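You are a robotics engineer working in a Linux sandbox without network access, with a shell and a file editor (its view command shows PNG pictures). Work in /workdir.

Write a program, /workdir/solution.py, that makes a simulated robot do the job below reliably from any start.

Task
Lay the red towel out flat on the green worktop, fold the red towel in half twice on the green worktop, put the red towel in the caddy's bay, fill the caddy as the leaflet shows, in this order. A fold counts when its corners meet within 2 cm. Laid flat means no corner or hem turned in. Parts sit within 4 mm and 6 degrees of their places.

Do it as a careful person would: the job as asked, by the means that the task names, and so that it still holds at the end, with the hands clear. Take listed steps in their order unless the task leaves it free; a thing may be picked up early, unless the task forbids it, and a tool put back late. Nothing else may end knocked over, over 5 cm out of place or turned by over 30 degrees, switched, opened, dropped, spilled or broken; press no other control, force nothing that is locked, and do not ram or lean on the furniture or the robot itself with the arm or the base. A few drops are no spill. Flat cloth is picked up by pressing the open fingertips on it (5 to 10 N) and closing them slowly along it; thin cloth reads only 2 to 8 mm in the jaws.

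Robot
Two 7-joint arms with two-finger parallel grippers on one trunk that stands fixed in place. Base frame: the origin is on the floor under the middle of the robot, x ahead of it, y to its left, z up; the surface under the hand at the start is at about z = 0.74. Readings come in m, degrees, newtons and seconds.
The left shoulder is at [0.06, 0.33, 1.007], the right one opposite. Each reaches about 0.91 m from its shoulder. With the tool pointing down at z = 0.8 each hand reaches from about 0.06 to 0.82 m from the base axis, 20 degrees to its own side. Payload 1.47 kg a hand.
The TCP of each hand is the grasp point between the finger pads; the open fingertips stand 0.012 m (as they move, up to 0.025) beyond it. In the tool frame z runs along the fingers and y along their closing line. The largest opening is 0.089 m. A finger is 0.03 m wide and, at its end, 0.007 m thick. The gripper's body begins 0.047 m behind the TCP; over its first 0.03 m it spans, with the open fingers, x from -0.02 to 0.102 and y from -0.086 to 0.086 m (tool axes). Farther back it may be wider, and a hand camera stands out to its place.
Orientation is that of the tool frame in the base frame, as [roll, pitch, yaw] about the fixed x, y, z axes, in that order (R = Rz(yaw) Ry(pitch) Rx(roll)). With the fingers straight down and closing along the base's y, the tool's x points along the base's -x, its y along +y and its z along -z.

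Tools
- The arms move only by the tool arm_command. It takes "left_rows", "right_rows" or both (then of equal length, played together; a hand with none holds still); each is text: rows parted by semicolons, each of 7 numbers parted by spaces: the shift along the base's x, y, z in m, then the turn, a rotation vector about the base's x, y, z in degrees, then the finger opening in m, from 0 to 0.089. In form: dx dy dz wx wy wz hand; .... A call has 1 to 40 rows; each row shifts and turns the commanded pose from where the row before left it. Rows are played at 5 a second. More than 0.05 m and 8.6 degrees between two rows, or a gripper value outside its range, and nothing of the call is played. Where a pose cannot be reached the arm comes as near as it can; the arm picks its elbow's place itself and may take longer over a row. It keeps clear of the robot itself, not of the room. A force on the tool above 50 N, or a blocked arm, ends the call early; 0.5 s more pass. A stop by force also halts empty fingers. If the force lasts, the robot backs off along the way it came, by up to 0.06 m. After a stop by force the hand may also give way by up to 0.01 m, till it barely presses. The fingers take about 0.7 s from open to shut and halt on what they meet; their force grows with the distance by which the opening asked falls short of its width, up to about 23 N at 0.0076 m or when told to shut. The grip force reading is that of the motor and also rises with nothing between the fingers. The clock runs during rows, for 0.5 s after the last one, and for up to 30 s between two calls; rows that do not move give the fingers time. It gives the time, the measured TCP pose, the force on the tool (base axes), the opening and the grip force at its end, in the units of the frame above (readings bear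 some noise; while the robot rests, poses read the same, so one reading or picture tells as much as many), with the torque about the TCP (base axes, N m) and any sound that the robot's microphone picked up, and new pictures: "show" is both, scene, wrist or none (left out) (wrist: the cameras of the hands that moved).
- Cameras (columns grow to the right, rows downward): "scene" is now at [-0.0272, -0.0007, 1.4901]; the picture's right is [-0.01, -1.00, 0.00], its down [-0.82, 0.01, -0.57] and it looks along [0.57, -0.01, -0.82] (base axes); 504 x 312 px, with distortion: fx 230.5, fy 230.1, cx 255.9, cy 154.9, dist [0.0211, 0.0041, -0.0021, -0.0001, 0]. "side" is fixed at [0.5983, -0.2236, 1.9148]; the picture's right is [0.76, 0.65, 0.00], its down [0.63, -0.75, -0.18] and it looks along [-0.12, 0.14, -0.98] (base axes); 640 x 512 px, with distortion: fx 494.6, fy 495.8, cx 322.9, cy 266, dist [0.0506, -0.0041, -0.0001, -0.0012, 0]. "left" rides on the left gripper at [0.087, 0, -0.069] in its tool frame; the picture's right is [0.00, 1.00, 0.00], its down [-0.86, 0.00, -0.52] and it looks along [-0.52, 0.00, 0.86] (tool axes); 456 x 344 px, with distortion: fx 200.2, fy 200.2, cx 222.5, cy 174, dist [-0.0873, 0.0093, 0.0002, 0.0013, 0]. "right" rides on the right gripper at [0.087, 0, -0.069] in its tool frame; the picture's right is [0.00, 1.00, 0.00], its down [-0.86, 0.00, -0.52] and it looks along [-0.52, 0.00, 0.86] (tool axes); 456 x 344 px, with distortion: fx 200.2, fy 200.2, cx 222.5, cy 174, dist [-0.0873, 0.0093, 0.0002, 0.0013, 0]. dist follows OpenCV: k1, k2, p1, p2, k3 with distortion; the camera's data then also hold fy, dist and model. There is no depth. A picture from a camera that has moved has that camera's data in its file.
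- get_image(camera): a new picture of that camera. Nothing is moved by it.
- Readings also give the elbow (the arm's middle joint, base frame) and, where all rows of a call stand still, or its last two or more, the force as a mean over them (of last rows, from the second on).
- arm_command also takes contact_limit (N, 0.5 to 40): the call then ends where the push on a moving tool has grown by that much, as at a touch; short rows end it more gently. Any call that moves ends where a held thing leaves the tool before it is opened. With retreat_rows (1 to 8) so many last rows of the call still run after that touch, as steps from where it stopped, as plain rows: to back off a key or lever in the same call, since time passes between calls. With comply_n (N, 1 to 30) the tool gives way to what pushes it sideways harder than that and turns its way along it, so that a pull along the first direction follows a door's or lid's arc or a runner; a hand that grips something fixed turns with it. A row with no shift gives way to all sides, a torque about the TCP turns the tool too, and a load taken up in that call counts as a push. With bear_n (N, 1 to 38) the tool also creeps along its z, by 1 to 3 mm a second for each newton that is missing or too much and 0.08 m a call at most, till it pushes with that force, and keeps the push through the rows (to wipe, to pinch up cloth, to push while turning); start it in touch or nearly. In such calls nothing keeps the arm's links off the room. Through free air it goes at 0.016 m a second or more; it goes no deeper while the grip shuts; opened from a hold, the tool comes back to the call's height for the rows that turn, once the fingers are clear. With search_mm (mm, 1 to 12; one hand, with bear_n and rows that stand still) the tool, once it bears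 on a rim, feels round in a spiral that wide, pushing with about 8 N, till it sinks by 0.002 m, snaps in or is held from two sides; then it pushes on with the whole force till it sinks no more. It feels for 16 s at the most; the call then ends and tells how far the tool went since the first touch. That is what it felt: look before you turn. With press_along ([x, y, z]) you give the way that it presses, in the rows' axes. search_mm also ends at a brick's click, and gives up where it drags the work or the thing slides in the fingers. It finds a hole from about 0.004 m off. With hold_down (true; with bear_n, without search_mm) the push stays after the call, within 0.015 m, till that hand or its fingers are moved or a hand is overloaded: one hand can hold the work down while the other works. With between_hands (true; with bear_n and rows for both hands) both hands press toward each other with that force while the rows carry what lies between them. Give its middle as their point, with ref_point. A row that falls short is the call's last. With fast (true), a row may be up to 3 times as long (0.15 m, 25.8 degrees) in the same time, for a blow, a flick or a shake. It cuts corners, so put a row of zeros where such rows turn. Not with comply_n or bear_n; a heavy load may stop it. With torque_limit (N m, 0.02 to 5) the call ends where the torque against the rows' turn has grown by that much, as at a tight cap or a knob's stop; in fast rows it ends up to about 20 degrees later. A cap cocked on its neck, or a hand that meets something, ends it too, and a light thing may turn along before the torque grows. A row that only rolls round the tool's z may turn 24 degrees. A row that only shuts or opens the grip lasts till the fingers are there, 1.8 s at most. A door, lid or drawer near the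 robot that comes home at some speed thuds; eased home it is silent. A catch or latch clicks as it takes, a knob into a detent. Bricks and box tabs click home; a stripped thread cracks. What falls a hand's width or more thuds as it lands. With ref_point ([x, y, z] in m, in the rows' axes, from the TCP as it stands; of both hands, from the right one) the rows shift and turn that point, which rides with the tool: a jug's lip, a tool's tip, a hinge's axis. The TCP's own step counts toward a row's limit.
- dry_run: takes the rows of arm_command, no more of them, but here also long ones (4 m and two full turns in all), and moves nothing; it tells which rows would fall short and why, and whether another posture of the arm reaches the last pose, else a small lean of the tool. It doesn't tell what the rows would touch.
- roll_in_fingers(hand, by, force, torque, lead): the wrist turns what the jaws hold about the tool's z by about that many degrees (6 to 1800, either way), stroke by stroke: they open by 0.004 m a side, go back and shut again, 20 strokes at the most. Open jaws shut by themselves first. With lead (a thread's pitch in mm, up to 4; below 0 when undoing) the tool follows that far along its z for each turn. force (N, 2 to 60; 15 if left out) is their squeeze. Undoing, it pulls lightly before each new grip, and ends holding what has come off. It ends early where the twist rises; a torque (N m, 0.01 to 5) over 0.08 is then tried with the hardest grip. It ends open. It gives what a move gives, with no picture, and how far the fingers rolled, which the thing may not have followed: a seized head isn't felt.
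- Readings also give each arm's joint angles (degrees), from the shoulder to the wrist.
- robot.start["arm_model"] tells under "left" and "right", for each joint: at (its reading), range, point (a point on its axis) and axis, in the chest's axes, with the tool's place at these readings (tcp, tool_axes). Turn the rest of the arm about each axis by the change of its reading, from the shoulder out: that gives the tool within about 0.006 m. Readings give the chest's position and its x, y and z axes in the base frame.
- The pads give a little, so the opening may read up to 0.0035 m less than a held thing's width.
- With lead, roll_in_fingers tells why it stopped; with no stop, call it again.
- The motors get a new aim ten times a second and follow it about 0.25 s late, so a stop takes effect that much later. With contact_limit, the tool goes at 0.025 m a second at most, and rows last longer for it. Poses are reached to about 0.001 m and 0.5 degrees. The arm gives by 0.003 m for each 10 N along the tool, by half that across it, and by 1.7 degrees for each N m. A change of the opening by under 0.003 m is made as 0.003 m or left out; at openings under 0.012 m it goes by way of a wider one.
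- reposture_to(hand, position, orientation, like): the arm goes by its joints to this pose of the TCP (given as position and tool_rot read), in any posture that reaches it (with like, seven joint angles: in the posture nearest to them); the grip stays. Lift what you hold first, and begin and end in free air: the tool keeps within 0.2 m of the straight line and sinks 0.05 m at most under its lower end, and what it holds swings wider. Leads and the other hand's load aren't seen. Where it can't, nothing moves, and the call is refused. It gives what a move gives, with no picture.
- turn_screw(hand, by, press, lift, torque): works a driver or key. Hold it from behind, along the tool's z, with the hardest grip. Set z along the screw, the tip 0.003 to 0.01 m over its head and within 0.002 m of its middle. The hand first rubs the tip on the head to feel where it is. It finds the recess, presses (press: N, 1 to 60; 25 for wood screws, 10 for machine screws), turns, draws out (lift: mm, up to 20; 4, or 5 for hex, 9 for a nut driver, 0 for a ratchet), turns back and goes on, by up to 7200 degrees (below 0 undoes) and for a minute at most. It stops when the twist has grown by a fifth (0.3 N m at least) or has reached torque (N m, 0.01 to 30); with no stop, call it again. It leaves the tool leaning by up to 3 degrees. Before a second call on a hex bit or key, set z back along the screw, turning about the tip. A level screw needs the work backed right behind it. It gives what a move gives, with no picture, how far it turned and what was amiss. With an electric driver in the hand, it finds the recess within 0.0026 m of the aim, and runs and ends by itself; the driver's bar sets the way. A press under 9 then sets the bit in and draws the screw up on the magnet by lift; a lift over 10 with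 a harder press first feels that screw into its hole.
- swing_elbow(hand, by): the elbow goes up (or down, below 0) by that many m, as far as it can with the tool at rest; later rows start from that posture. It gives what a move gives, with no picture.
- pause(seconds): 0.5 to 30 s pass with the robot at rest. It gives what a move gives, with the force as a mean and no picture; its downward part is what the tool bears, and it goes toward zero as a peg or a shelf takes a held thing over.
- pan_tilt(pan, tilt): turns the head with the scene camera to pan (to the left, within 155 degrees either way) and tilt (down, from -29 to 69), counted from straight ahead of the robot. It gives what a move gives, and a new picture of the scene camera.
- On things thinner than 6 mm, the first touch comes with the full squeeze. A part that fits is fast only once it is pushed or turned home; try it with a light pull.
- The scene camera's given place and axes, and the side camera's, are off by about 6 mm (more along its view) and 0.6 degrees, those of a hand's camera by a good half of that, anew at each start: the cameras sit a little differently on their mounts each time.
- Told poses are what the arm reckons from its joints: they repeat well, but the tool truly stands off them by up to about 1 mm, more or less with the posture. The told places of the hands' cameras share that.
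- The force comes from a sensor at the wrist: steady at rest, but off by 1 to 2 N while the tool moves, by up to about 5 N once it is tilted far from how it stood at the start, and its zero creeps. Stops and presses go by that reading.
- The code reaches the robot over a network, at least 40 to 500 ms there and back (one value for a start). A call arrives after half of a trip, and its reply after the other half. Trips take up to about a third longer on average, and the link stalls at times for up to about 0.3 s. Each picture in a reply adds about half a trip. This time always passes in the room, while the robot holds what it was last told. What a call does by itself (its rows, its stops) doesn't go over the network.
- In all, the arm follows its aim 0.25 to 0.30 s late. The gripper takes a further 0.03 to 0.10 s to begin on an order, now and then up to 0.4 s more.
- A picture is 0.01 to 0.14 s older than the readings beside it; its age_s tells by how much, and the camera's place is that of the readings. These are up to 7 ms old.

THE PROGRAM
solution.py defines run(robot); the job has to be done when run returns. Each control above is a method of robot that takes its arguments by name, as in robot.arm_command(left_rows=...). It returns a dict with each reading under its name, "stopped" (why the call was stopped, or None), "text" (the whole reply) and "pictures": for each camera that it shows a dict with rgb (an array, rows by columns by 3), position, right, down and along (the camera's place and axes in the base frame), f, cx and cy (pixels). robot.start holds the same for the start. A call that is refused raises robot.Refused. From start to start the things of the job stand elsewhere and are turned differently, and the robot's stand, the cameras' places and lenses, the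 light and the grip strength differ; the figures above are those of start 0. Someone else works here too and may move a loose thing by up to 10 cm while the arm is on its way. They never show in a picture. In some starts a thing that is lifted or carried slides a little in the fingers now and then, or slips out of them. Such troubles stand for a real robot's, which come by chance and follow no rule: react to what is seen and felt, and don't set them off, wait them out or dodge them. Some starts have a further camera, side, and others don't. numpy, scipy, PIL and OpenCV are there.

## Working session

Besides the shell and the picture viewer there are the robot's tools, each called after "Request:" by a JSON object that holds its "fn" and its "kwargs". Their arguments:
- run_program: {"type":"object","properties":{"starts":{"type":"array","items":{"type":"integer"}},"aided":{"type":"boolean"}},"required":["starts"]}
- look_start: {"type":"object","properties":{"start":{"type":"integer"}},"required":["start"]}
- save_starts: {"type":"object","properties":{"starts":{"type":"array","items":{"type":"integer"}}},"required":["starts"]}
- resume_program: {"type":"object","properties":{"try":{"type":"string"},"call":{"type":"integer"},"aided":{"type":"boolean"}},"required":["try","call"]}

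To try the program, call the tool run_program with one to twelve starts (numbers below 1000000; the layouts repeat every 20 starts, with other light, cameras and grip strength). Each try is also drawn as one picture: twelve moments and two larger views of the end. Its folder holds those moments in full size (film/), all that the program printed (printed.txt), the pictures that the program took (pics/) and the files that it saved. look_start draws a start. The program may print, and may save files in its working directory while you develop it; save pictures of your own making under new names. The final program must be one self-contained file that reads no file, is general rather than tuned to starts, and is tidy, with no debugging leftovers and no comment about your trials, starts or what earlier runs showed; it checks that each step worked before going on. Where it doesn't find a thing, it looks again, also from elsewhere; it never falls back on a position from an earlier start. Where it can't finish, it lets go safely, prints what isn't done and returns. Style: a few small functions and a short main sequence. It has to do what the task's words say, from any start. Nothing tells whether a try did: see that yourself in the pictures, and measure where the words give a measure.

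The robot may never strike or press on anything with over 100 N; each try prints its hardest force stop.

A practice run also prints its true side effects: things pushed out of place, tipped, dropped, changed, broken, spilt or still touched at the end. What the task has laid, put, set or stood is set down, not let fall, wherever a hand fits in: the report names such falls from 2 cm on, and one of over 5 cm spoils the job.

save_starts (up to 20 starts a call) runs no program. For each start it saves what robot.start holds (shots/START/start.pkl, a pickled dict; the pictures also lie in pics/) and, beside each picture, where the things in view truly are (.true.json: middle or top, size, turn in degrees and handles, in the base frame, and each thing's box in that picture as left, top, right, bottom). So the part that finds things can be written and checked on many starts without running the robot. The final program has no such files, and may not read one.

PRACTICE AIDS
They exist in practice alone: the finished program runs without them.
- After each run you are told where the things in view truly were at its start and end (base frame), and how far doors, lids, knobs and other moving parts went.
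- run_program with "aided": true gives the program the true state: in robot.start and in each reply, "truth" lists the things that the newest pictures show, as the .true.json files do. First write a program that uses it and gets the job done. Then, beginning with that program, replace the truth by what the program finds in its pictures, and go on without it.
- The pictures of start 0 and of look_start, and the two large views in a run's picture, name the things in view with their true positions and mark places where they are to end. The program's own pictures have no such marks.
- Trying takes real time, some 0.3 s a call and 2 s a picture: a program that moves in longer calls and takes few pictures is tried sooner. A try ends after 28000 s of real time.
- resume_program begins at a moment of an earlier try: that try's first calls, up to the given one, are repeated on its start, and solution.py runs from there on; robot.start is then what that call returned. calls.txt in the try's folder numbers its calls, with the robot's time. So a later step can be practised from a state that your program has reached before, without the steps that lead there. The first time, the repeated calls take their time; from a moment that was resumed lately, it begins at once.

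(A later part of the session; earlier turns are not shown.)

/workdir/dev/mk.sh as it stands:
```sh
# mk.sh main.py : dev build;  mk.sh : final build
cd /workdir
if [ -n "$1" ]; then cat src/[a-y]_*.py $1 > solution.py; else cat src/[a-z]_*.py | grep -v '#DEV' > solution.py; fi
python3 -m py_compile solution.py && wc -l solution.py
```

```bash
cd /workdir; cat src/a_base.py src/c_room.py src/z_main.py dev/zs.py dev/m9.py
```

```text
"""Lay a towel flat, fold it twice, stow it in the caddy's bay and fill the caddy's holes.

A hand's pose is the array [x, y, z, heading, lean x, lean y, opening]: the heading is the
bearing from the TCP to the hand's camera, the lean is how far the fingers point off the vertical.
"""
import os, pickle, time  #DEV
from collections import namedtuple
from contextlib import suppress
from itertools import chain

import cv2
import numpy as np
from scipy import ndimage, optimize
from scipy.spatial.transform import Rotation

LEFT, RIGHT = "left", "right"
SHOULDER = {LEFT: np.array([0.06, 0.33, 1.007]), RIGHT: np.array([0.06, -0.33, 1.007])}
STAND_FRONT = 0.16
OPEN = 0.089
TABLE = 0.74
UP = np.array([0.0, 0.0, 1.0])
np.set_printoptions(precision=3, suppress=True, linewidth=200)  #DEV
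def log(*a):  #DEV
    with open('log.txt', 'a') as f: print(*a, file=f)  #DEV


class Failed(Exception):
    """A step did not work out."""


# ---------------------------------------------------------------- geometry

def unit(degrees):
    return np.array([np.cos(np.radians(degrees)), np.sin(np.radians(degrees))])


def bearing(vector):
    return np.degrees(np.arctan2(vector[1], vector[0]))


def wrap(degrees, period=360.0):
    return (degrees + period / 2) % period - period / 2


def length(vector):
    return np.linalg.norm(vector, axis=-1)


def turned(points, degrees):
    return np.asarray(points) @ np.array([unit(degrees), unit(degrees + 90)])


def pose(xy, z, heading, opening, lean=(0, 0)):
    return np.array([xy[0], xy[1], z, heading, lean[0], lean[1], opening], float)


def changed(old, shift=(0, 0, 0), z=None, heading=None, lean=None, opening=None):
    new = old.copy()
    new[:len(shift)] += shift
    for index, value in ((2, z), (3, heading), (slice(4, 6), lean), (6, opening)):
        if value is not None:
            new[index] = value
    return new


def attitude(p):
    return Rotation.from_rotvec([p[5], -p[4], 0], degrees=True) * Rotation.from_euler("xz", [180, p[3]], degrees=True)


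def azimuth(hand, xy):
    return bearing(np.asarray(xy)[:2] - SHOULDER[hand][:2])


def wrist(hand, p):
    """Where a pose puts the wrist, counted from the shoulder."""
    outward = np.append(unit(azimuth(hand, p)), 0)
    along = attitude(p).apply(UP)
    across = outward - along * (outward @ along)
    return p[:3] - 0.247 * along - 0.076 * across / length(across) - SHOULDER[hand]


def wrist_out(hand, p):
    return wrist(hand, p)[:2] @ unit(azimuth(hand, p))


def reachable(hand, p):
    """Whether the wrist is within reach and off the shoulder's vertical."""
    return wrist_out(hand, p) > 0.12 and 0.16 < length(wrist(hand, p)) < 0.635


def in_reach(hand, p, toward=None):
    """The pose, leant as little as makes it reachable: along a bearing, or else to or from the shoulder."""
    way = unit(azimuth(hand, p) if toward is None else toward)
    leant = (changed(p, lean=p[4:6] + extra * way) for extra in sorted(range(-60, 61), key=abs))
    return next((q for q in leant if reachable(hand, q)), p)


def turnable(hand, xy, heading):
    """The heading nearest to the wanted one that the wrist's last joint allows at this place."""
    return azimuth(hand, xy) + np.clip(wrap(heading - azimuth(hand, xy)), -165, 165)


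# ---------------------------------------------------------------- arms

class Arms:
    """Moves the hands through poses and takes their pictures."""

    def __init__(self, robot):
        self.robot = robot
        self.state = robot.start
        self.opening = {LEFT: OPEN, RIGHT: OPEN}
        self.camera_shift = {LEFT: np.zeros(3), RIGHT: np.zeros(3)}
        self.n = 0; self.things = {}  #DEV
        for h in self.opening:  #DEV
            self.opening[h] = 0.0 if self.state[h + '_finger_force'] > 8 or self.state[h + '_grip_width'] < 0.009 else min(OPEN, self.state[h + '_grip_width'])  #DEV

    def at(self, hand):
        turn = Rotation.from_euler("xyz", self.state[hand + "_tool_rot"], degrees=True)
        along = turn.apply([0, 0, 1])
        lean = unit(bearing(along)) * np.degrees(np.arccos(np.clip(-along[2], -1, 1)))
        heading = bearing((Rotation.from_rotvec([-lean[1], lean[0], 0], degrees=True) * turn).apply([1, 0, 0]))
        place = self.state[hand + "_position"]
        wound = azimuth(hand, place) + self.state[hand + "_joint angles"][6] * (1 if hand == LEFT else -1)
        return pose(place, place[2], wound + wrap(heading - wound), self.opening[hand], lean)

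    def width(self, hand):
        return self.state[hand + "_grip_width"]

    def twisted(self, hand):
        """Whether the upper arm has rolled so far that the shoulder will soon be at its end."""
        return abs(self.state[hand + "_joint angles"][2]) > 75

    def call(self, control, **arguments):
        try:
            self.state = control(**arguments)
        except self.robot.Refused as refusal:
            raise Failed(f"the robot refused a move ({refusal})")

    def move(self, paths, step=0.045, rest=0, **options):
        """Go through each hand's list of poses, leg by leg together; tells whether the hands fell short."""
        paths = {hand: np.vstack([self.at(hand), path]) for hand, path in paths.items()}
        rows = {hand: [] for hand in paths}
        for leg in range(len(next(iter(paths.values()))) - 1):
            spans = [path[leg + 1] - path[leg] for path in paths.values()]
            count = max(max(length(s[:3]) / step, (abs(s[3]) + length(s[4:6])) / 8, 1) for s in spans)
            for hand, path in paths.items():
                poses = np.linspace(path[leg], path[leg + 1], int(np.ceil(count)) + 1)
                rows[hand] += [[*(b[:3] - a[:3]), *(attitude(b) * attitude(a).inv()).as_rotvec(degrees=True), b[6]]
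                               for a, b in zip(poses, poses[1:])]
        self.play({hand: r + [[0] * 6 + r[-1][6:]] * rest for hand, r in rows.items()}, **options)
        return bool(self.state["stopped"]) or any(length(self.at(hand)[:3] - path[-1, :3]) > 0.012 for hand, path in paths.items())

    def play(self, rows, **options):
        """Play rows in calls that each turn the hands by a limited angle, since the elbows swing along."""
        rows = {hand: np.array(r, float) for hand, r in rows.items()}
        while len(next(iter(rows.values()))):
            count = min(40, *(np.sum(np.cumsum(abs(r[:, 5])) < 95) for r in rows.values()))
            for hand in rows:
                self.mind_elbow(hand)
            texts = {hand + "_rows": ";".join(" ".join(f"{v:.5f}" for v in row) for row in r[:count]) for hand, r in rows.items()}
            t0 = self.state['time_s']  #DEV
            self.call(self.robot.arm_command, **texts, **options)
            self.opening.update({hand: r[:count][-1, 6] for hand, r in rows.items()})
            self.n += 1; s = self.state  #DEV
            short = [l[:130] for l in s['text'].split('\n') if 'out of reach' in l or 'sound' in l or 'clear of' in l or 'first touch' in l]  #DEV
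            log(f"#{self.n} t={s['time_s']:.1f} ({s['time_s']-t0:.1f})", *[f"{h[0].upper()} {self.at(h)[:3]} {self.at(h)[3:6].round().astype(int)} F{s[h+'_force']} w{s[h+'_grip_width']} j{np.round(s[h+'_joint angles']).astype(int)}" for h in rows], (s['stopped'] or '')[:110], *short)  #DEV
            for t in s.get('truth') or []:  #DEV
                if t['name'] == 'red towel' and getattr(self, 'trace', 0): log('   T', np.round(np.array(t['own_corners']) * 1000).astype(int).tolist())  #DEV
            if self.state["stopped"]:
                return
            rows = {hand: r[count:] for hand, r in rows.items()}

    def mind_elbow(self, hand):
        """Raise an elbow that has swung aside, where it might meet a wall."""
        reach = wrist(hand, self.at(hand))
        elbow = self.state[hand + "_elbow"] - SHOULDER[hand]
        aside = elbow[:2] @ unit(bearing(reach) + 90)
        if abs(aside) > 0.02 + 0.35 * length(np.cross(elbow, reach)) / length(reach):
            self.call(self.robot.swing_elbow, hand=hand, by=0.3)
            self.n += 1; log(f"#{self.n} t={self.state['time_s']:.1f} swing", hand, elbow, self.state[hand + '_elbow'] - SHOULDER[hand], self.state['stopped'])  #DEV

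    def unwind(self, hand, p):
        """Go by the joints to a pose, with the elbow up and the wrist in the middle of its range."""
        swing = azimuth(hand, p) * (-1 if hand == LEFT else 1)
        self.call(self.robot.reposture_to, hand=hand, position=list(p[:3]), like=[swing, -30, 0, 135, 0, 60, swing],
                  orientation=list(attitude(p).as_euler("xyz", degrees=True)))
        self.n += 1; log(f"#{self.n} t={self.state['time_s']:.1f} reposture", hand, self.state[hand + '_joint angles'], self.state['stopped'])  #DEV

    def look(self, hand):
        reply = self.robot.get_image(camera=hand)
        self.n += 1; self.things.update({t['name']: t for t in reply.get('truth') or []})  #DEV
        pickle.dump({'pic': reply['pictures'][hand], 'truth': dict(self.things), 'at': self.at(hand), 'hand': hand, 'shift': self.camera_shift[hand], 'width': self.width(hand)}, open(f'p{self.n:03d}.pkl', 'wb'))  #DEV
        t = self.things.get('red towel'); log(f'#{self.n} look', hand, *([np.round(np.array(t['own_corners']) * 1000).astype(int).tolist(), t['lies_open']] if t else []))  #DEV
        return View(reply["pictures"][hand], self.camera_shift[hand], self.width(hand))


# ---------------------------------------------------------------- worktop and caddy

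Room = namedtuple("Room", "front right left leaflet_foot leaflet_left")
LEAFLET_WIDTH = 0.45
RIM, HOLE_FLOOR = TABLE + 0.034, TABLE + 0.006
CADDY_HALF = np.array([0.137, 0.142])
RACK_EDGE = 0.062
BAY, BAY_HALF = np.array([-0.034, 0.0]), np.array([0.096, 0.135])
HOLES = np.array([[0.0992, 0.1037], [0.0992, 0.0327], [0.0992, -0.0374], [0.0992, -0.1037]])
HOLE_RADII = (0.0242, 0.0242, 0.0195, 0.0195)


def find_room(views):
    """The worktop's front and ends and the leaflet's foot, from the green in views of both halves."""
    plans = [Plan(view, (0.1, -0.95), (1.0, 0.95), step=0.004) for view in views]
    green = np.any([ndimage.gaussian_filter(np.nan_to_num(abs(p.red) + abs(p.blue), nan=1), 1) < 0.14 for p in plans], axis=0)
    green = np.any(blobs(ndimage.binary_opening(green, iterations=2), 400) or [green], axis=0)
    x, y = plans[0].xy[:, 0, 0], plans[0].xy[0, :, 1]
    across = green.sum(0) > 25
    if across.sum() < 150:
        raise Failed("the worktop was not found")
    right, left = y[across][[0, -1]]
    front, backs = np.percentile(x[green.argmax(0)][across], 10), x[-1 - green[::-1].argmax(0)]
    before_leaflet = across & (abs(y - right - 0.38) < 0.19) & (abs(backs - front - 0.35) < 0.06)
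    if not before_leaflet.any():
        raise Failed("the leaflet was not found")
    foot = np.percentile(backs[before_leaflet], 75)
    beside_leaflet = green[abs(x - foot - 0.04) < 0.012].any(0) & (y > right + 0.35)
    return Room(front, right, left, foot, y[beside_leaflet.argmax()])


def front_edge(plan, room):
    """The x of the worktop's front edge, from a close view of it."""
    near = plan.xy[:, 0, 0] < room.front + 0.028
    green_run = ((abs(plan.red) + abs(plan.blue) < 0.18) | ~plan.seen)[near][::-1].argmin(0)
    return plan.xy[near][-1, 0, 0] - plan.step * np.median(green_run[green_run > 8]) + 0.003


def on_caddy(caddy, points):
    """Base-frame places of points given in the frame of the caddy, which is [x, y, yaw]."""
    return caddy[:2] + turned(points, caddy[2])


def caddy_template(yaw, step):
    """Weights that are positive on the caddy's rack and rim, negative in its holes and round it."""
    cells = turned(grid((-0.22, -0.22), (0.22 + step / 2,) * 2, step), -yaw)
    outside = (abs(cells) - CADDY_HALF).max(-1)
    holes = np.any([length(cells - hole) < radius for hole, radius in zip(HOLES, HOLE_RADII)], axis=0)
    wood = (outside < 0) & ((outside > -0.007) | (cells[..., 0] > RACK_EDGE))
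    weights = np.where(holes, -2.0, wood * 1.0) - 0.7 * ((outside > 0.003) & (outside < 0.02))
    return np.float32(weights / weights.clip(0).sum())


def step_up(plan, layer, low, high, usual):
    """How much a layer rises from some points to others; one strong rise counts as 1."""
    return np.nansum(np.tanh((plan.sample(layer, high) - plan.sample(layer, low)) / usual))


def hole_contrast(plan, xy, index, margin):
    return step_up(plan, plan.light, xy + circle(HOLE_RADII[index] - margin), xy + circle(HOLE_RADII[index] + margin), 0.6)


def caddy_contrast(plan, caddy, margin, empty):
    """How well the caddy's outer edge and its empty holes lie on edges in the plan."""
    outside, inside = (on_caddy(caddy, outline(box(*CADDY_HALF + m), 16)) for m in (margin, -margin))
    holes = on_caddy(caddy, HOLES)
    return 0.5 * step_up(plan, plan.red, outside, inside, 0.3) + sum(hole_contrast(plan, holes[i], i, margin) for i in empty)


def find_caddy(view, room, empty=range(4)):
    """The caddy's place, or None."""
    coarse = Plan(view, (room.front - 0.15, room.right), (room.front + 0.5, room.right + 1.0), RIM, 0.004)
    wood = (abs(coarse.red - 0.39) < 0.14) & (abs(coarse.blue + 0.12) < 0.15) & (coarse.light > -0.5)
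    wood = np.float32(wood & (coarse.xy[..., 0] > room.front - 0.03))
    matches = np.array([cv2.matchTemplate(wood, caddy_template(yaw, 0.004), cv2.TM_CCORR) for yaw in range(0, 360, 4)])
    turn, *cell = np.unravel_index(matches.argmax(), matches.shape)
    log('caddy match', matches.max())  #DEV
    if matches.max() < 0.3:
        return None
    caddy = np.array([*(coarse.low + 0.22 + np.array(cell) * 0.004), 4.0 * turn])
    fine = Plan(view, caddy[:2] - 0.22, caddy[:2] + 0.22, RIM)
    for margin in (0.004, 0.0015):
        caddy = climb(lambda c: caddy_contrast(fine, c, margin, empty), caddy, np.array([1, 1, 300]) * margin)
    return caddy


# ---------------------------------------------------------------- the job

def run(robot):
    arms, scene = Arms(robot), None
    to_do = ["lay the towel flat, fold it twice and put it in the bay"] + [f"put the {item.name} in its hole" for item in LEAFLET_ORDER]
    try:
        scene = get_ready(arms)
        put_towel_away(arms, scene)
        to_do.pop(0)
        for index in range(len(LEAFLET_ORDER)):
            fill_hole(arms, scene.room, index)
            to_do.pop(0)
        park(arms, RIGHT)
        print("The job is done.")
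    except Failed as failure:
        print(f"Stopped, since {failure}. Not done: {'; '.join(to_do) or 'take the hand away'}.")
        if scene:
            with suppress(Failed):
                let_everything_go(arms, scene)
import re
TRY,START=map(int,re.findall(r'(\d+)_start(\d+)',os.getcwd())[0])
def SNAP(arms,tag=''):
    r=arms.robot.get_image(camera='scene'); arms.n+=1
    cv2.imwrite(f'h{arms.n:03d}.png',r['pictures']['scene']['rgb'][...,::-1])
    for t in r.get('truth') or []:
        if t['name']=='red towel': arms.things['red towel']=t; log(f'#{arms.n} snap',np.round(np.array(t['own_corners'])*1000).astype(int).tolist(),tag)
def run(robot):
    arms=Arms(robot); scene=get_ready(arms)
    try:
        flat=lay_flat(arms,scene); stow(arms,scene,fold_twice(arms,scene,flat))
    except Failed as f:
        log('FAILED',f); SNAP(arms,'failed')
```

```bash
cd /workdir; cat dev/t28.py; cat dev/t41.py | head -50
```

```text
# t28.py run [starts] : fold and stow statistics
import sys,re,glob,numpy as np,itertools
run=int(sys.argv[1])
for d in sorted(glob.glob(f'runs/{run:03d}_start*'),key=lambda d:int(d.split('start')[1])):
    if len(sys.argv)>2 and d.split('start')[1] not in sys.argv[2].split(','): continue
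    out=[d.split('start')[1]]; C=None; tugs=0; n=0
    f=lambda v:','.join(str(int(round(x))) for x in v)
    mx=lambda: f'MAX {max(np.linalg.norm(a-b) for a,b in itertools.combinations(C,2)):.0f}'
    for l in open(d+'/log.txt'):
        m=re.match(r'#(\d+) (look \w+|snap) (\[\[.*?\]\])(.*)',l)
        tag=None
        if m:
            C=np.array(eval(m[3])); n=m[1]
            if m[2]=='snap': tag=m[4].strip()
        if l.startswith('draw'): tugs+=1
        if l.startswith('variant'): out.append(l[8:].strip())
        if l.startswith('flat'): out.append('f'+l.split()[1])
        if l.startswith('skew'): out.append('sk'+l.split()[1])
        if l.startswith('scrape'): out.append(f'scrape#{n}')
        if l.startswith('RECOVER'): out.append('REC')
        if l.startswith('FAILED'): out.append(f'#{n} '+l.strip())
        if l.startswith('pinched'): out.append('p'+f(np.array(eval(l[8:]))*1e4))
        if l.startswith('aim'):
            u=(C[2]+C[3]-C[0]-C[1])[:2]; u=u/np.linalg.norm(u)
            out.append(f'tugs{tugs} shear'+f([(C[1]-C[0])[:2]@u,(C[2]-C[3])[:2]@u]))
        nums=[float(x) for x in re.findall(r'-?\d+\.?\d*',l)]
        if l.startswith('widths'): out.append('W'+f(nums))
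        if l.startswith('corner'): out.append(f'\n   #{n} corner {f(nums[:3])} {f((C[1]-C[0])[:2])}|{f((C[2]-C[3])[:2])}')
        if l.startswith('landing'): out.append(f'#{n} [{f(nums[:2])}]>{f(nums[2:])}')
        if l.startswith('left behind'): out.append('LB'+l.split()[2])
        if l.startswith('unfold'): out.append(f'\n   #{n} '+l.strip())
        if l.startswith('shake'): out.append(f'\n   #{n} '+l.strip())
        if l.startswith('bay'): out.append(l.strip())
        if l.startswith('fill'): out.append(l.split()[1][0].upper())
        if l.startswith('stand_up'): out.append(f'#{n} UP')
        if 'left the tool' in l: out.append('SLIP'+l.split()[0])
        if tag=='doubled': out.append(f'F1 {f((C[1]-C[0])[:2])}|{f((C[2]-C[3])[:2])}')
        elif l.startswith('stack'): out.append(f'\n   #{n} stack {f(nums)} {f((C[1]-C[0])[:2])}|{f((C[2]-C[3])[:2])} halves {f(((C[2]+C[3]-C[0]-C[1])/2)[:2])} {mx()}')
        elif l.startswith('stowed'): out.append(f'#{n} stowed {mx()}')
        elif tag: out.append(f'{tag[:3]}{mx()[4:]}')
    print(*out,'| END',mx(),open(d+'/printed.txt').read().strip().split('\n')[-1][:100])
# t41.py runs : layer offsets through the second fold. order: left near-half, left far-half, right far-half, right near-half
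import os,sys,re,glob,numpy as np,itertools
f=lambda v:','.join(str(int(round(x))) for x in v)
mx=lambda C:max(np.linalg.norm(a-b) for a,b in itertools.combinations(C,2))
for run in sys.argv[1:]:
  for d in sorted(glob.glob(f'runs/{int(run):03d}_start*')):
    order=None; out=[]; P=None; stage=0
    for l in open(d+'/log.txt'):
        m=re.match(r'#(\d+) (look \w+|snap) (\[\[.*?\]\])(.*)',l)
        if m: C=np.array(eval(m[3]),float); C=C[order] if order else C
        r=re.match(r'#\d+ t=.*? R \[(.*?)\] \[(.*?)\] F\[.*?\] w([\d.]+)',l)
        if r: P=np.array(r[1].split(),float)*1000
        if l.startswith('aim') and not order:
            left=np.argsort(-C[:,1]); L=sorted(left[:2],key=lambda i:C[i,0]); R=sorted(left[2:],key=lambda i:C[i,0]); order=[L[0],L[1],R[1],R[0]]; C=C[order]
            out.append(f'c{L[0]} sh {f([C[1,1]-C[0,1],C[2,1]-C[3,1]]):6}')
        if m and 'doubled' in m[4]: out.append(f'F1 {f((C[0]-C[1])[:2]):6}|{f((C[3]-C[2])[:2]):6}'); stage=1
        elif l.startswith('take'): stage=10
        elif stage==10 and m: out.append(f'[{f(C[2]-P)} {f(C[3]-P)}]') if 'v' in os.environ else 0; stage=1
        elif stage==1 and m and 'look right' in l: out.append(f'taken {f(C[2]-P):12} {f(C[3]-P):12} L {f((C[0]-C[1])[:2]):6}'); stage=2
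        elif stage==2 and l.startswith('corner'): out.append(f'> {f((C[0]-C[1])[:2]):6}'); stage=3
        elif stage==3 and m and 'released' in m[4]: out.append('| rel '+' '.join(f'{f(C[i]-C[0]):10}' for i in (2,3)))
        elif stage==3 and l.startswith('stack'): out.append('| stack '+' '.join(f'{f((C[i]-C[0])[:2]):7}' for i in (1,2,3))+f' {mx(C):.0f}'); stage=4
    print(d[5:].replace('_start',' '),*out)
```

```bash
cd /workdir; cat dev/zs.py src/z_main.py > dev/x12.py; sh dev/mk.sh dev/x12.py
```

```text
1532 solution.py
```

Request:
{"fn": "run_program", "kwargs": {"starts": [201,202,203,206,208,210,211,212,213,214,215,218], "aided": true}}

```text
start 201: the program ran to its end; ended at 713 s after 259 calls; force stops 0; side effects: none; picture: runs/073_start201/film.png
truly, at the start (base frame, m): red towel middle [0.628, 0.329, 0.759], its own corners [[0.579, 0.387, 0.741], [0.555, 0.257, 0.746], [0.681, 0.203, 0.741], [0.742, 0.36, 0.741]], 29% lying open; green worktop top [0.66, -0.05, 0.74], turned 90.0 degrees; caddy's bay top [0.537, -0.288, 0.746], turned -91.0 degrees; barbecue caddy middle [0.537, -0.322, 0.757], turned -91.0 degrees; ketchup bottle middle [0.461, -0.665, 0.818], turned 3.0 degrees; mustard bottle middle [0.409, -0.532, 0.818], turned -59.0 degrees; salt pot middle [0.645, -0.568, 0.781], turned 0.0 degrees; pepper pot middle [0.558, -0.551, 0.781], turned 126.0 degrees; leaflet middle [0.824, -0.397, 0.873], turned -88.0 degrees
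truly, at the end (base frame, m): red towel middle [0.529, -0.287, 0.75], its own corners [[0.423, -0.216, 0.751], [0.424, -0.219, 0.747], [0.426, -0.216, 0.755], [0.424, -0.221, 0.754]], 27% lying open; green worktop top [0.66, -0.05, 0.74], turned 90.0 degrees; caddy's bay top [0.531, -0.282, 0.746], turned -92.0 degrees; barbecue caddy middle [0.53, -0.316, 0.757], turned -92.0 degrees; ketchup bottle middle [0.631, -0.418, 0.824], turned 23.0 degrees; mustard bottle middle [0.559, -0.416, 0.824], turned -46.0 degrees; salt pot middle [0.49, -0.413, 0.787], turned -119.0 degrees; pepper pot middle [0.422, -0.411, 0.787], turned -64.0 degrees
The job is done.

start 202: the program ran to its end; ended at 442 s after 200 calls; force stops 0; side effects: none; picture: runs/073_start202/film.png
truly, at the start (base frame, m): red towel middle [0.57, 0.378, 0.758], its own corners [[0.543, 0.437, 0.741], [0.489, 0.319, 0.745], [0.586, 0.237, 0.741], [0.718, 0.402, 0.741]], 32% lying open; green worktop top [0.61, 0.0, 0.74], turned 90.0 degrees; caddy's bay top [0.507, -0.226, 0.746], turned -87.0 degrees; barbecue caddy middle [0.509, -0.26, 0.757], turned -87.0 degrees; ketchup bottle middle [0.487, -0.582, 0.818], turned -137.0 degrees; mustard bottle middle [0.615, -0.574, 0.818], turned 15.0 degrees; salt pot middle [0.402, -0.536, 0.781], turned 69.0 degrees; pepper pot middle [0.527, -0.498, 0.781], turned -164.0 degrees
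truly, at the end (base frame, m): red towel middle [0.503, -0.228, 0.749], its own corners [[0.391, -0.167, 0.749], [0.392, -0.169, 0.747], [0.392, -0.171, 0.751], [0.39, -0.176, 0.75]], 27% lying open; green worktop top [0.61, 0.0, 0.74], turned 90.0 degrees; caddy's bay top [0.507, -0.226, 0.746], turned -87.0 degrees; barbecue caddy middle [0.509, -0.26, 0.757], turned -87.0 degrees; ketchup bottle middle [0.616, -0.353, 0.824], turned -137.0 degrees; mustard bottle middle [0.546, -0.359, 0.824], turned 35.0 degrees; salt pot middle [0.476, -0.363, 0.787], turned 100.0 degrees; pepper pot middle [0.41, -0.367, 0.787], turned -14.0 degrees
The job is done.

start 203: the program ran to its end; ended at 481 s after 221 calls; force stops 0; side effects: none; picture: runs/073_start203/film.png
truly, at the start (base frame, m): red towel middle [0.557, 0.456, 0.757], its own corners [[0.528, 0.534, 0.741], [0.451, 0.417, 0.741], [0.555, 0.312, 0.741], [0.725, 0.423, 0.741]], 34% lying open; green worktop top [0.56, 0.0, 0.74], turned 90.0 degrees; caddy's bay top [0.465, -0.241, 0.746], turned -87.0 degrees; barbecue caddy middle [0.466, -0.275, 0.757], turned -87.0 degrees; ketchup bottle middle [0.433, -0.594, 0.818], turned 78.0 degrees; mustard bottle middle [0.336, -0.513, 0.818], turned -176.0 degrees; salt pot middle [0.457, -0.49, 0.781], turned -4.0 degrees; pepper pot middle [0.558, -0.584, 0.781], turned 102.0 degrees
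truly, at the end (base frame, m): red towel middle [0.467, -0.246, 0.749], its own corners [[0.357, -0.183, 0.749], [0.359, -0.184, 0.747], [0.359, -0.183, 0.751], [0.357, -0.188, 0.75]], 26% lying open; green worktop top [0.56, 0.0, 0.74], turned 90.0 degrees; caddy's bay top [0.465, -0.241, 0.746], turned -87.0 degrees; barbecue caddy middle [0.466, -0.275, 0.757], turned -87.0 degrees; ketchup bottle middle [0.575, -0.368, 0.824], turned 128.0 degrees; mustard bottle middle [0.503, -0.371, 0.824], turned -146.0 degrees; salt pot middle [0.433, -0.376, 0.787], turned -123.0 degrees; pepper pot middle [0.368, -0.378, 0.787], turned 122.0 degrees
The job is done.

start 206: the program ran to its end; ended at 358 s after 154 calls; force stops 0; side effects: none; picture: runs/073_start206/film.png
truly, at the start (base frame, m): red towel middle [0.547, 0.381, 0.757], its own corners [[0.506, 0.434, 0.741], [0.43, 0.304, 0.741], [0.553, 0.224, 0.741], [0.695, 0.439, 0.741]], 35% lying open; green worktop top [0.56, -0.05, 0.74], turned 90.0 degrees; caddy's bay top [0.463, -0.212, 0.746], turned -89.0 degrees; barbecue caddy middle [0.463, -0.246, 0.757], turned -89.0 degrees; ketchup bottle middle [0.455, -0.509, 0.818], turned 122.0 degrees; mustard bottle middle [0.391, -0.653, 0.818], turned -141.0 degrees; salt pot middle [0.473, -0.661, 0.781], turned -30.0 degrees; pepper pot middle [0.572, -0.514, 0.781], turned 95.0 degrees; leaflet middle [0.734, -0.39, 0.873], turned -90.0 degrees
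truly, at the end (base frame, m): red towel middle [0.362, 0.067, 0.743], its own corners [[0.267, 0.144, 0.747], [0.262, 0.143, 0.743], [0.263, 0.147, 0.741], [0.264, 0.145, 0.739]], 26% lying open; green worktop top [0.56, -0.05, 0.74], turned 90.0 degrees; caddy's bay top [0.463, -0.212, 0.746], turned -89.0 degrees; barbecue caddy middle [0.463, -0.246, 0.757], turned -89.0 degrees; ketchup bottle middle [0.455, -0.509, 0.818], turned 122.0 degrees; mustard bottle middle [0.391, -0.653, 0.818], turned -141.0 degrees; salt pot middle [0.473, -0.661, 0.781], turned -30.0 degrees; pepper pot middle [0.572, -0.514, 0.781], turned 95.0 degrees
Stopped, since the folded towel could not be slid to the worktop's edge. Not done: lay the towel flat, fold it twice and put it in the bay; put the ketchup bottle in its hole; put the mustard bottle in its hole; put the salt pot in its hole; put the pepper pot in its hole.

start 208: the program ran to its end; ended at 512 s after 243 calls; force stops 0; side effects: pressed on lobby with the arm or base; picture: runs/073_start208/film.png
truly, at the start (base frame, m): red towel middle [0.552, 0.279, 0.759], its own corners [[0.498, 0.333, 0.741], [0.463, 0.2, 0.741], [0.589, 0.159, 0.741], [0.71, 0.315, 0.741]], 30% lying open; green worktop top [0.61, -0.1, 0.74], turned 90.0 degrees; caddy's bay top [0.525, -0.334, 0.746], turned -180.0 degrees; barbecue caddy middle [0.491, -0.335, 0.757], turned -180.0 degrees; ketchup bottle middle [0.471, -0.525, 0.818], turned -9.0 degrees; mustard bottle middle [0.595, -0.568, 0.818], turned 14.0 degrees; salt pot middle [0.638, -0.655, 0.781], turned 160.0 degrees; pepper pot middle [0.428, -0.629, 0.781], turned 45.0 degrees; leaflet middle [0.783, -0.49, 0.873], turned -90.0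 degrees
truly, at the end (base frame, m): red towel middle [0.525, -0.332, 0.749], its own corners [[0.589, -0.229, 0.752], [0.585, -0.221, 0.75], [0.589, -0.22, 0.749], [0.584, -0.221, 0.747]], 26% lying open; green worktop top [0.61, -0.1, 0.74], turned 90.0 degrees; caddy's bay top [0.525, -0.334, 0.746], turned -180.0 degrees; barbecue caddy middle [0.491, -0.335, 0.757], turned -180.0 degrees; ketchup bottle middle [0.393, -0.438, 0.824], turned -9.0 degrees; mustard bottle middle [0.391, -0.366, 0.824], turned 14.0 degrees; salt pot middle [0.391, -0.296, 0.787], turned 57.0 degrees; pepper pot middle [0.39, -0.23, 0.787], turned 45.0 degrees
The job is done.

start 210: the program ran to its end; ended at 656 s after 296 calls; force stops 0; side effects: none; picture: runs/073_start210/film.png
truly, at the start (base frame, m): red towel middle [0.553, 0.315, 0.758], its own corners [[0.49, 0.348, 0.741], [0.478, 0.2, 0.742], [0.646, 0.228, 0.741], [0.682, 0.42, 0.741]], 33% lying open; green worktop top [0.61, -0.1, 0.74], turned 90.0 degrees; caddy's bay top [0.501, -0.291, 0.746], turned -94.0 degrees; barbecue caddy middle [0.498, -0.325, 0.757], turned -94.0 degrees; ketchup bottle middle [0.406, -0.661, 0.818], turned 102.0 degrees; mustard bottle middle [0.494, -0.585, 0.818], turned -156.0 degrees; salt pot middle [0.634, -0.576, 0.781], turned -107.0 degrees; pepper pot middle [0.655, -0.66, 0.781], turned -117.0 degrees
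truly, at the end (base frame, m): red towel middle [0.5, -0.291, 0.749], its own corners [[0.4, -0.216, 0.751], [0.395, -0.222, 0.75], [0.393, -0.22, 0.749], [0.393, -0.223, 0.747]], 26% lying open; green worktop top [0.61, -0.1, 0.74], turned 90.0 degrees; caddy's bay top [0.501, -0.291, 0.746], turned -94.0 degrees; barbecue caddy middle [0.498, -0.325, 0.757], turned -94.0 degrees; ketchup bottle middle [0.596, -0.431, 0.824], turned 31.0 degrees; mustard bottle middle [0.523, -0.427, 0.824], turned -134.0 degrees; salt pot middle [0.452, -0.421, 0.787], turned -157.0 degrees; pepper pot middle [0.388, -0.417, 0.787], turned -81.0 degrees
The job is done.

start 211: the program ran to its end; ended at 493 s after 214 calls; force stops 0; side effects: none; picture: runs/073_start211/film.png
truly, at the start (base frame, m): red towel middle [0.485, 0.474, 0.756], its own corners [[0.452, 0.539, 0.741], [0.383, 0.419, 0.745], [0.487, 0.331, 0.741], [0.667, 0.466, 0.741]], 36% lying open; green worktop top [0.51, 0.0, 0.74], turned 90.0 degrees; caddy's bay top [0.401, -0.184, 0.746], turned -95.0 degrees; barbecue caddy middle [0.398, -0.218, 0.757], turned -95.0 degrees; ketchup bottle middle [0.387, -0.423, 0.818], turned -17.0 degrees; mustard bottle middle [0.404, -0.585, 0.818], turned -141.0 degrees; salt pot middle [0.503, -0.452, 0.781], turned -97.0 degrees; pepper pot middle [0.494, -0.591, 0.781], turned -114.0 degrees; leaflet middle [0.684, -0.34, 0.873], turned -90.0 degrees
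truly, at the end (base frame, m): red towel middle [0.403, -0.188, 0.75], its own corners [[0.298, -0.11, 0.748], [0.299, -0.113, 0.747], [0.305, -0.118, 0.752], [0.304, -0.119, 0.751]], 26% lying open; green worktop top [0.51, 0.0, 0.74], turned 90.0 degrees; caddy's bay top [0.401, -0.184, 0.746], turned -95.0 degrees; barbecue caddy middle [0.398, -0.218, 0.757], turned -95.0 degrees; ketchup bottle middle [0.491, -0.325, 0.824], turned -17.0 degrees; mustard bottle middle [0.42, -0.321, 0.824], turned -101.0 degrees; salt pot middle [0.35, -0.315, 0.787], turned 163.0 degrees; pepper pot middle [0.284, -0.308, 0.787], turned -84.0 degrees; leaflet middle [0.684, -0.34, 0.873], turned -90.0 degrees
The job is done.

start 212: the program ran to its end; ended at 365 s after 164 calls; force stops 0; side effects: none; picture: runs/073_start212/film.png
truly, at the start (base frame, m): red towel middle [0.523, 0.394, 0.756], its own corners [[0.462, 0.449, 0.741], [0.446, 0.302, 0.741], [0.613, 0.292, 0.741], [0.666, 0.488, 0.741]], 34% lying open; green worktop top [0.56, 0.05, 0.74], turned 90.0 degrees; caddy's bay top [0.456, -0.181, 0.746], turned -93.0 degrees; barbecue caddy middle [0.454, -0.215, 0.757], turned -93.0 degrees; ketchup bottle middle [0.443, -0.555, 0.818], turned -80.0 degrees; mustard bottle middle [0.432, -0.45, 0.818], turned 172.0 degrees; salt pot middle [0.536, -0.424, 0.781], turned -120.0 degrees; pepper pot middle [0.327, -0.501, 0.781], turned -82.0 degrees; leaflet middle [0.73, -0.274, 0.873], turned -90.0 degrees
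truly, at the end (base frame, m): red towel middle [0.36, 0.156, 0.743], its own corners [[0.262, 0.228, 0.746], [0.261, 0.225, 0.743], [0.256, 0.226, 0.734], [0.255, 0.223, 0.732]], 25% lying open; green worktop top [0.56, 0.05, 0.74], turned 90.0 degrees; caddy's bay top [0.456, -0.181, 0.746], turned -93.0 degrees; barbecue caddy middle [0.454, -0.215, 0.757], turned -93.0 degrees; ketchup bottle middle [0.443, -0.555, 0.818], turned -80.0 degrees; mustard bottle middle [0.432, -0.45, 0.818], turned 172.0 degrees; salt pot middle [0.536, -0.424, 0.781], turned -120.0 degrees; pepper pot middle [0.327, -0.501, 0.781], turned -82.0 degrees
Stopped, since the folded towel could not be picked up. Not done: lay the towel flat, fold it twice and put it in the bay; put the ketchup bottle in its hole; put the mustard bottle in its hole; put the salt pot in its hole; put the pepper pot in its hole.

start 213: the program ran to its end; ended at 452 s after 204 calls; force stops 0; side effects: none; picture: runs/073_start213/film.png
truly, at the start (base frame, m): red towel middle [0.636, 0.329, 0.757], its own corners [[0.572, 0.376, 0.741], [0.568, 0.236, 0.741], [0.712, 0.213, 0.741], [0.807, 0.415, 0.741]], 35% lying open; green worktop top [0.66, -0.05, 0.74], turned 90.0 degrees; caddy's bay top [0.568, -0.23, 0.746], turned -97.0 degrees; barbecue caddy middle [0.564, -0.263, 0.757], turned -97.0 degrees; ketchup bottle middle [0.502, -0.673, 0.818], turned -18.0 degrees; mustard bottle middle [0.445, -0.602, 0.818], turned -175.0 degrees; salt pot middle [0.657, -0.513, 0.781], turned -95.0 degrees; pepper pot middle [0.431, -0.471, 0.781], turned -17.0 degrees; leaflet middle [0.834, -0.39, 0.873], turned -90.0 degrees
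truly, at the end (base frame, m): red towel middle [0.566, -0.222, 0.751], its own corners [[0.484, -0.14, 0.75], [0.464, -0.15, 0.75], [0.465, -0.146, 0.749], [0.468, -0.148, 0.747]], 25% lying open; green worktop top [0.66, -0.05, 0.74], turned 90.0 degrees; caddy's bay top [0.567, -0.223, 0.746], turned -99.0 degrees; barbecue caddy middle [0.561, -0.257, 0.757], turned -99.0 degrees; ketchup bottle middle [0.649, -0.372, 0.824], turned 1.0 degrees; mustard bottle middle [0.577, -0.36, 0.824], turned -146.0 degrees; salt pot middle [0.509, -0.348, 0.787], turned 156.0 degrees; pepper pot middle [0.442, -0.337, 0.787], turned -17.0 degrees
The job is done.

start 214: the program ran to its end; ended at 425 s after 210 calls; force stops 0; side effects: none; picture: runs/073_start214/film.png
truly, at the start (base frame, m): red towel middle [0.505, 0.402, 0.757], its own corners [[0.456, 0.449, 0.741], [0.417, 0.357, 0.75], [0.579, 0.285, 0.741], [0.656, 0.476, 0.741]], 33% lying open; green worktop top [0.51, -0.05, 0.74], turned 90.0 degrees; caddy's bay top [0.404, -0.221, 0.746], turned -102.0 degrees; barbecue caddy middle [0.397, -0.254, 0.757], turned -102.0 degrees; ketchup bottle middle [0.288, -0.48, 0.818], turned -152.0 degrees; mustard bottle middle [0.401, -0.519, 0.818], turned -57.0 degrees; salt pot middle [0.321, -0.586, 0.781], turned -44.0 degrees; pepper pot middle [0.436, -0.625, 0.781], turned 158.0 degrees
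truly, at the end (base frame, m): red towel middle [0.389, -0.221, 0.75], its own corners [[0.292, -0.136, 0.748], [0.296, -0.14, 0.747], [0.298, -0.134, 0.751], [0.293, -0.136, 0.75]], 26% lying open; green worktop top [0.51, -0.05, 0.74], turned 90.0 degrees; caddy's bay top [0.404, -0.221, 0.746], turned -102.0 degrees; barbecue caddy middle [0.397, -0.254, 0.757], turned -102.0 degrees; ketchup bottle middle [0.476, -0.373, 0.824], turned -152.0 degrees; mustard bottle middle [0.405, -0.358, 0.824], turned -37.0 degrees; salt pot middle [0.337, -0.342, 0.787], turned -5.0 degrees; pepper pot middle [0.273, -0.328, 0.787], turned 168.0 degrees; leaflet middle [0.682, -0.356, 0.873], turned -90.0 degrees
The job is done.

start 215: the program ran to its end; ended at 482 s after 215 calls; force stops 0; side effects: none; picture: runs/073_start215/film.png
truly, at the start (base frame, m): red towel middle [0.66, 0.312, 0.757], its own corners [[0.624, 0.392, 0.741], [0.568, 0.256, 0.742], [0.686, 0.185, 0.741], [0.804, 0.343, 0.741]], 31% lying open; green worktop top [0.66, -0.1, 0.74], turned 90.0 degrees; caddy's bay top [0.542, -0.27, 0.746], turned -91.0 degrees; barbecue caddy middle [0.541, -0.304, 0.757], turned -91.0 degrees; ketchup bottle middle [0.502, -0.676, 0.818], turned -179.0 degrees; mustard bottle middle [0.548, -0.514, 0.818], turned -57.0 degrees; salt pot middle [0.648, -0.497, 0.781], turned -50.0 degrees; pepper pot middle [0.47, -0.562, 0.781], turned 12.0 degrees; leaflet middle [0.823, -0.41, 0.873], turned -89.0 degrees
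truly, at the end (base frame, m): red towel middle [0.531, -0.271, 0.749], its own corners [[0.423, -0.201, 0.749], [0.426, -0.205, 0.747], [0.426, -0.204, 0.752], [0.424, -0.207, 0.75]], 27% lying open; green worktop top [0.66, -0.1, 0.74], turned 90.0 degrees; caddy's bay top [0.534, -0.266, 0.746], turned -92.0 degrees; barbecue caddy middle [0.533, -0.3, 0.757], turned -92.0 degrees; ketchup bottle middle [0.635, -0.402, 0.824], turned -171.0 degrees; mustard bottle middle [0.561, -0.399, 0.824], turned -47.0 degrees; salt pot middle [0.491, -0.396, 0.787], turned -170.0 degrees; pepper pot middle [0.425, -0.395, 0.787], turned 19.0 degrees
The job is done.

start 218: the program ran to its end; ended at 428 s after 199 calls; force stops 0; side effects: none; picture: runs/073_start218/film.png
truly, at the start (base frame, m): red towel middle [0.547, 0.271, 0.758], its own corners [[0.525, 0.339, 0.741], [0.443, 0.228, 0.743], [0.547, 0.119, 0.741], [0.706, 0.265, 0.741]], 32% lying open; green worktop top [0.56, -0.1, 0.74], turned 90.0 degrees; caddy's bay top [0.508, -0.367, 0.746], turned 177.0 degrees; barbecue caddy middle [0.474, -0.365, 0.757], turned 177.0 degrees; ketchup bottle middle [0.533, -0.56, 0.818], turned -79.0 degrees; mustard bottle middle [0.473, -0.696, 0.818], turned 105.0 degrees; salt pot middle [0.468, -0.564, 0.781], turned 99.0 degrees; pepper pot middle [0.36, -0.676, 0.781], turned 166.0 degrees; leaflet middle [0.734, -0.44, 0.873], turned -90.0 degrees
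truly, at the end (base frame, m): red towel middle [0.507, -0.341, 0.751], its own corners [[0.581, -0.239, 0.748], [0.577, -0.237, 0.747], [0.577, -0.245, 0.752], [0.575, -0.244, 0.751]], 26% lying open; green worktop top [0.56, -0.1, 0.74], turned 90.0 degrees; caddy's bay top [0.508, -0.367, 0.746], turned 177.0 degrees; barbecue caddy middle [0.474, -0.365, 0.757], turned 177.0 degrees; ketchup bottle middle [0.369, -0.462, 0.824], turned -108.0 degrees; mustard bottle middle [0.373, -0.389, 0.824], turned 105.0 degrees; salt pot middle [0.378, -0.321, 0.787], turned 129.0 degrees; pepper pot middle [0.381, -0.254, 0.787], turned 166.0 degrees
The job is done.
```

```bash
cd /workdir; python3 dev/t28.py 73 | grep -v corner | cut -c1-220; grep -n 'T edge' runs/073_start2*/log.txt | cut -c10-
```

```text
201 f9.4 scrape#45 f4.6 sk0.5 tugs6 shear2,3 p30,23 F1 -5,-1|-4,-3 p23,27 
   #127 stack 154,224 -4,-1|8,-2 halves -2,-2 MAX 10 edg10 edg15 und15 p46 shu17 han14 in 16 ope9 REC bay 6367 0 #154 stowed MAX 9 K M SLIP#187 M S P | END MAX 9 The job is done.
202 f3.4 sk1.6 tugs3 shear1,-1 p23,29 F1 -3,-1|-5,-3 p23,29 
   #93 stack 155,224 -3,-1|7,-4 halves -8,0 MAX 13 edg13 edg12 und12 p44 shu20 han19 in 18 ope9 bay 6359 0 #116 stowed MAX 9 K M S P | END MAX 9 The job is done.
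203 f6.3 sk19.9 sk11.5 sk5.6 tugs2 shear5,4 p24,32 F1 -3,-3|0,-5 p24,35 
   #94 stack 155,225 -2,-2|8,-5 halves -3,0 MAX 9 edg9 edg9 edg9 und9 p64 shu11 han10 in 13 ope5 REC bay 6348 0 #128 stowed MAX 5 K M S P | END MAX 5 The job is done.
206 f59.7 scrape#43 f4.4 sk1.8 tugs5 shear5,0 p24,28 F1 1,1|3,1 p24,28 
   #122 stack 152,221 -4,6|3,1 halves 0,2 MAX 7 edg7 edg7 edg8 edg8 | END MAX 9 Stopped, since the folded towel could not be slid to the worktop's edge. Not done: lay the towel fla
208 f3.6 sk-9.3 sk-6.3 sk-2.3 sk-1.7 tugs2 shear-1,0 p23,23 F1 3,-2|6,0 p23,27 REC 
   #119 stack 155,223 -6,10|6,0 halves -1,7 MAX 14 edg14 edg16 und16 p43 shu15 han14 in 13 ope11 bay 6334 0 #143 stowed MAX 11 K M S SLIP#197 S P | END MAX 11 The job is done.
210 f39.6 scrape#41 f4.6 sk-8.2 sk-4.4 sk0.1 tugs5 shear1,1 p50,23 F1 2,1|5,0 p23,23 
   #145 stack 153,224 -7,9|4,-1 halves -2,5 MAX 13 edg13 edg15 und15 p50 shu15 han15 in 12 ope11 bay 6372 0 #169 stowed MAX 11 K REC M S REC P SLIP#271 P | END MAX 11 The job is done.
211 f4.2 sk3.6 tugs3 shear1,3 p24,24 F1 -3,-3|-5,-3 p24,24 
   #98 stack 157,228 -3,-2|3,-5 halves -6,-8 MAX 14 edg14 edg14 und14 p43 shu16 han14 in 17 ope11 bay 6338 0 #122 stowed MAX 11 K M S P | END MAX 11 The job is done.
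212 f31.3 scrape#42 f4.4 sk-9.9 sk-6.9 sk-0.6 sk-2.4 tugs3 shear1,-2 p23,23 F1 3,-1|4,-1 p23,23 
   #146 stack 154,221 -4,3|3,-1 halves -2,9 MAX 14 edg14 edg16 und16 p497 shu16 | END MAX 16 Stopped, since the folded towel could not be picked up. Not done: lay the towel flat, fold it twice 
213 f5.1 sk-5.7 sk0.4 tugs1 shear-2,2 p24,24 F1 3,-1|5,1 p24,24 
   #86 stack 158,227 -13,25|5,1 halves -5,9 MAX 28 edg28 edg25 und28 p63 shu22 han22 in 21 ope22 bay 6197 0 #110 stowed MAX 22 K M S S P | END MAX 22 The job is done.
214 f5.6 sk5.1 tugs3 shear8,4 p22,22 F1 -7,-4|-8,-4 p22,30 
   #94 stack 154,225 -6,-3|6,-7 halves 1,1 MAX 9 edg9 edg11 und18 p137 shu36 han39 in 38 ope7 REC bay 6305 0 #122 stowed MAX 7 K M S P | END MAX 7 The job is done.
215 f3.0 sk-0.8 sk2.7 tugs3 shear7,1 p23,23 F1 -4,-5|-5,-3 p23,23 
   #100 stack 154,223 -4,-5|4,-4 halves -4,-2 MAX 8 edg8 edg10 und10 p43 shu10 han12 in 13 ope6 REC bay 6374 0 #127 stowed MAX 6 K M S P | END MAX 6 The job is done.
218 f5.2 sk2.8 tugs3 shear2,2 p24,24 F1 -4,-2|-4,-4 p24,28 REC 
   #99 stack 154,224 -4,-3|9,-3 halves 0,-3 MAX 9 edg9 edg10 und17 p84 shu40 han36 in 38 ope9 bay 6509 0 #122 stowed MAX 9 K M S P | END MAX 9 The job is done.
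start201/log.txt:154:T edge 0.379 -90.6 [480.928  10.507] [439.948  16.   ] 84
start201/log.txt:162:T edge 0.377 0.0 [441.786  18.494] [437.948  16.   ] 84
start202/log.txt:114:T edge 0.328 -91.0 [421.735  73.729] [388.547  92.   ] 84
start202/log.txt:123:T edge 0.328 0.7 [389.354  93.339] [388.547  92.   ] 84
start203/log.txt:116:T edge 0.281 -90.6 [384.986  54.351] [343.432  68.   ] 85
start203/log.txt:124:T edge 0.279 0.0 [346.958  68.596] [341.432  68.   ] 85
start203/log.txt:132:T edge 0.28 0.0 [344.477  69.565] [342.432  68.   ] 85
start206/log.txt:148:T edge 0.277 -90.8 [372.     91.917] [338.407  63.752] 84
start206/log.txt:157:T edge 0.275 -6.6 [333.923  65.733] [336.407  63.752] 84
start206/log.txt:165:T edge 0.275 -5.7 [334.702  64.934] [336.407  63.752] 84
start206/log.txt:173:T edge 0.275 -5.7 [334.263  64.603] [336.407  63.752] 84
start208/log.txt:143:T edge 0.329 -91.7 [429.971   2.826] [391.964 -21.858] 86
start208/log.txt:151:T edge 0.329 0.0 [394.08  -21.086] [391.964 -21.858] 86
start210/log.txt:173:T edge 0.327 -93.7 [424.115  12.263] [388.701  96.   ] 85
start210/log.txt:183:T edge 0.326 0.3 [389.955  97.973] [387.701  96.   ] 85
start211/log.txt:119:T edge 0.229 -89.5 [338.629 127.626] [293.942 102.082] 88
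start211/log.txt:128:T edge 0.226 0.0 [292.21  102.176] [290.942 102.082] 88
start212/log.txt:173:T edge 0.277 -90.0 [370.801 122.1  ] [337.292 152.   ] 83
start212/log.txt:182:T edge 0.279 0.0 [339.466 154.324] [339.292 152.   ] 83
start213/log.txt:106:T edge 0.378 -92.3 [467.754  86.394] [442.401  61.125] 87
start213/log.txt:116:T edge 0.378 0.4 [444.139  61.667] [442.401  61.125] 87
start214/log.txt:115:T edge 0.227 -89.6 [342.59   97.177] [289.137  80.419] 85
start214/log.txt:124:T edge 0.228 1.5 [287.2    80.455] [290.137  80.419] 85
start215/log.txt:122:T edge 0.378 -90.0 [479.228  30.873] [439.009  12.   ] 84
start215/log.txt:130:T edge 0.377 0.0 [438.8    12.555] [438.009  12.   ] 84
start218/log.txt:121:T edge 0.277 -90.9 [374.785 -23.865] [337.732 -24.   ] 84
start218/log.txt:129:T edge 0.278 0.7 [336.39  -23.361] [338.732 -24.   ] 84
```

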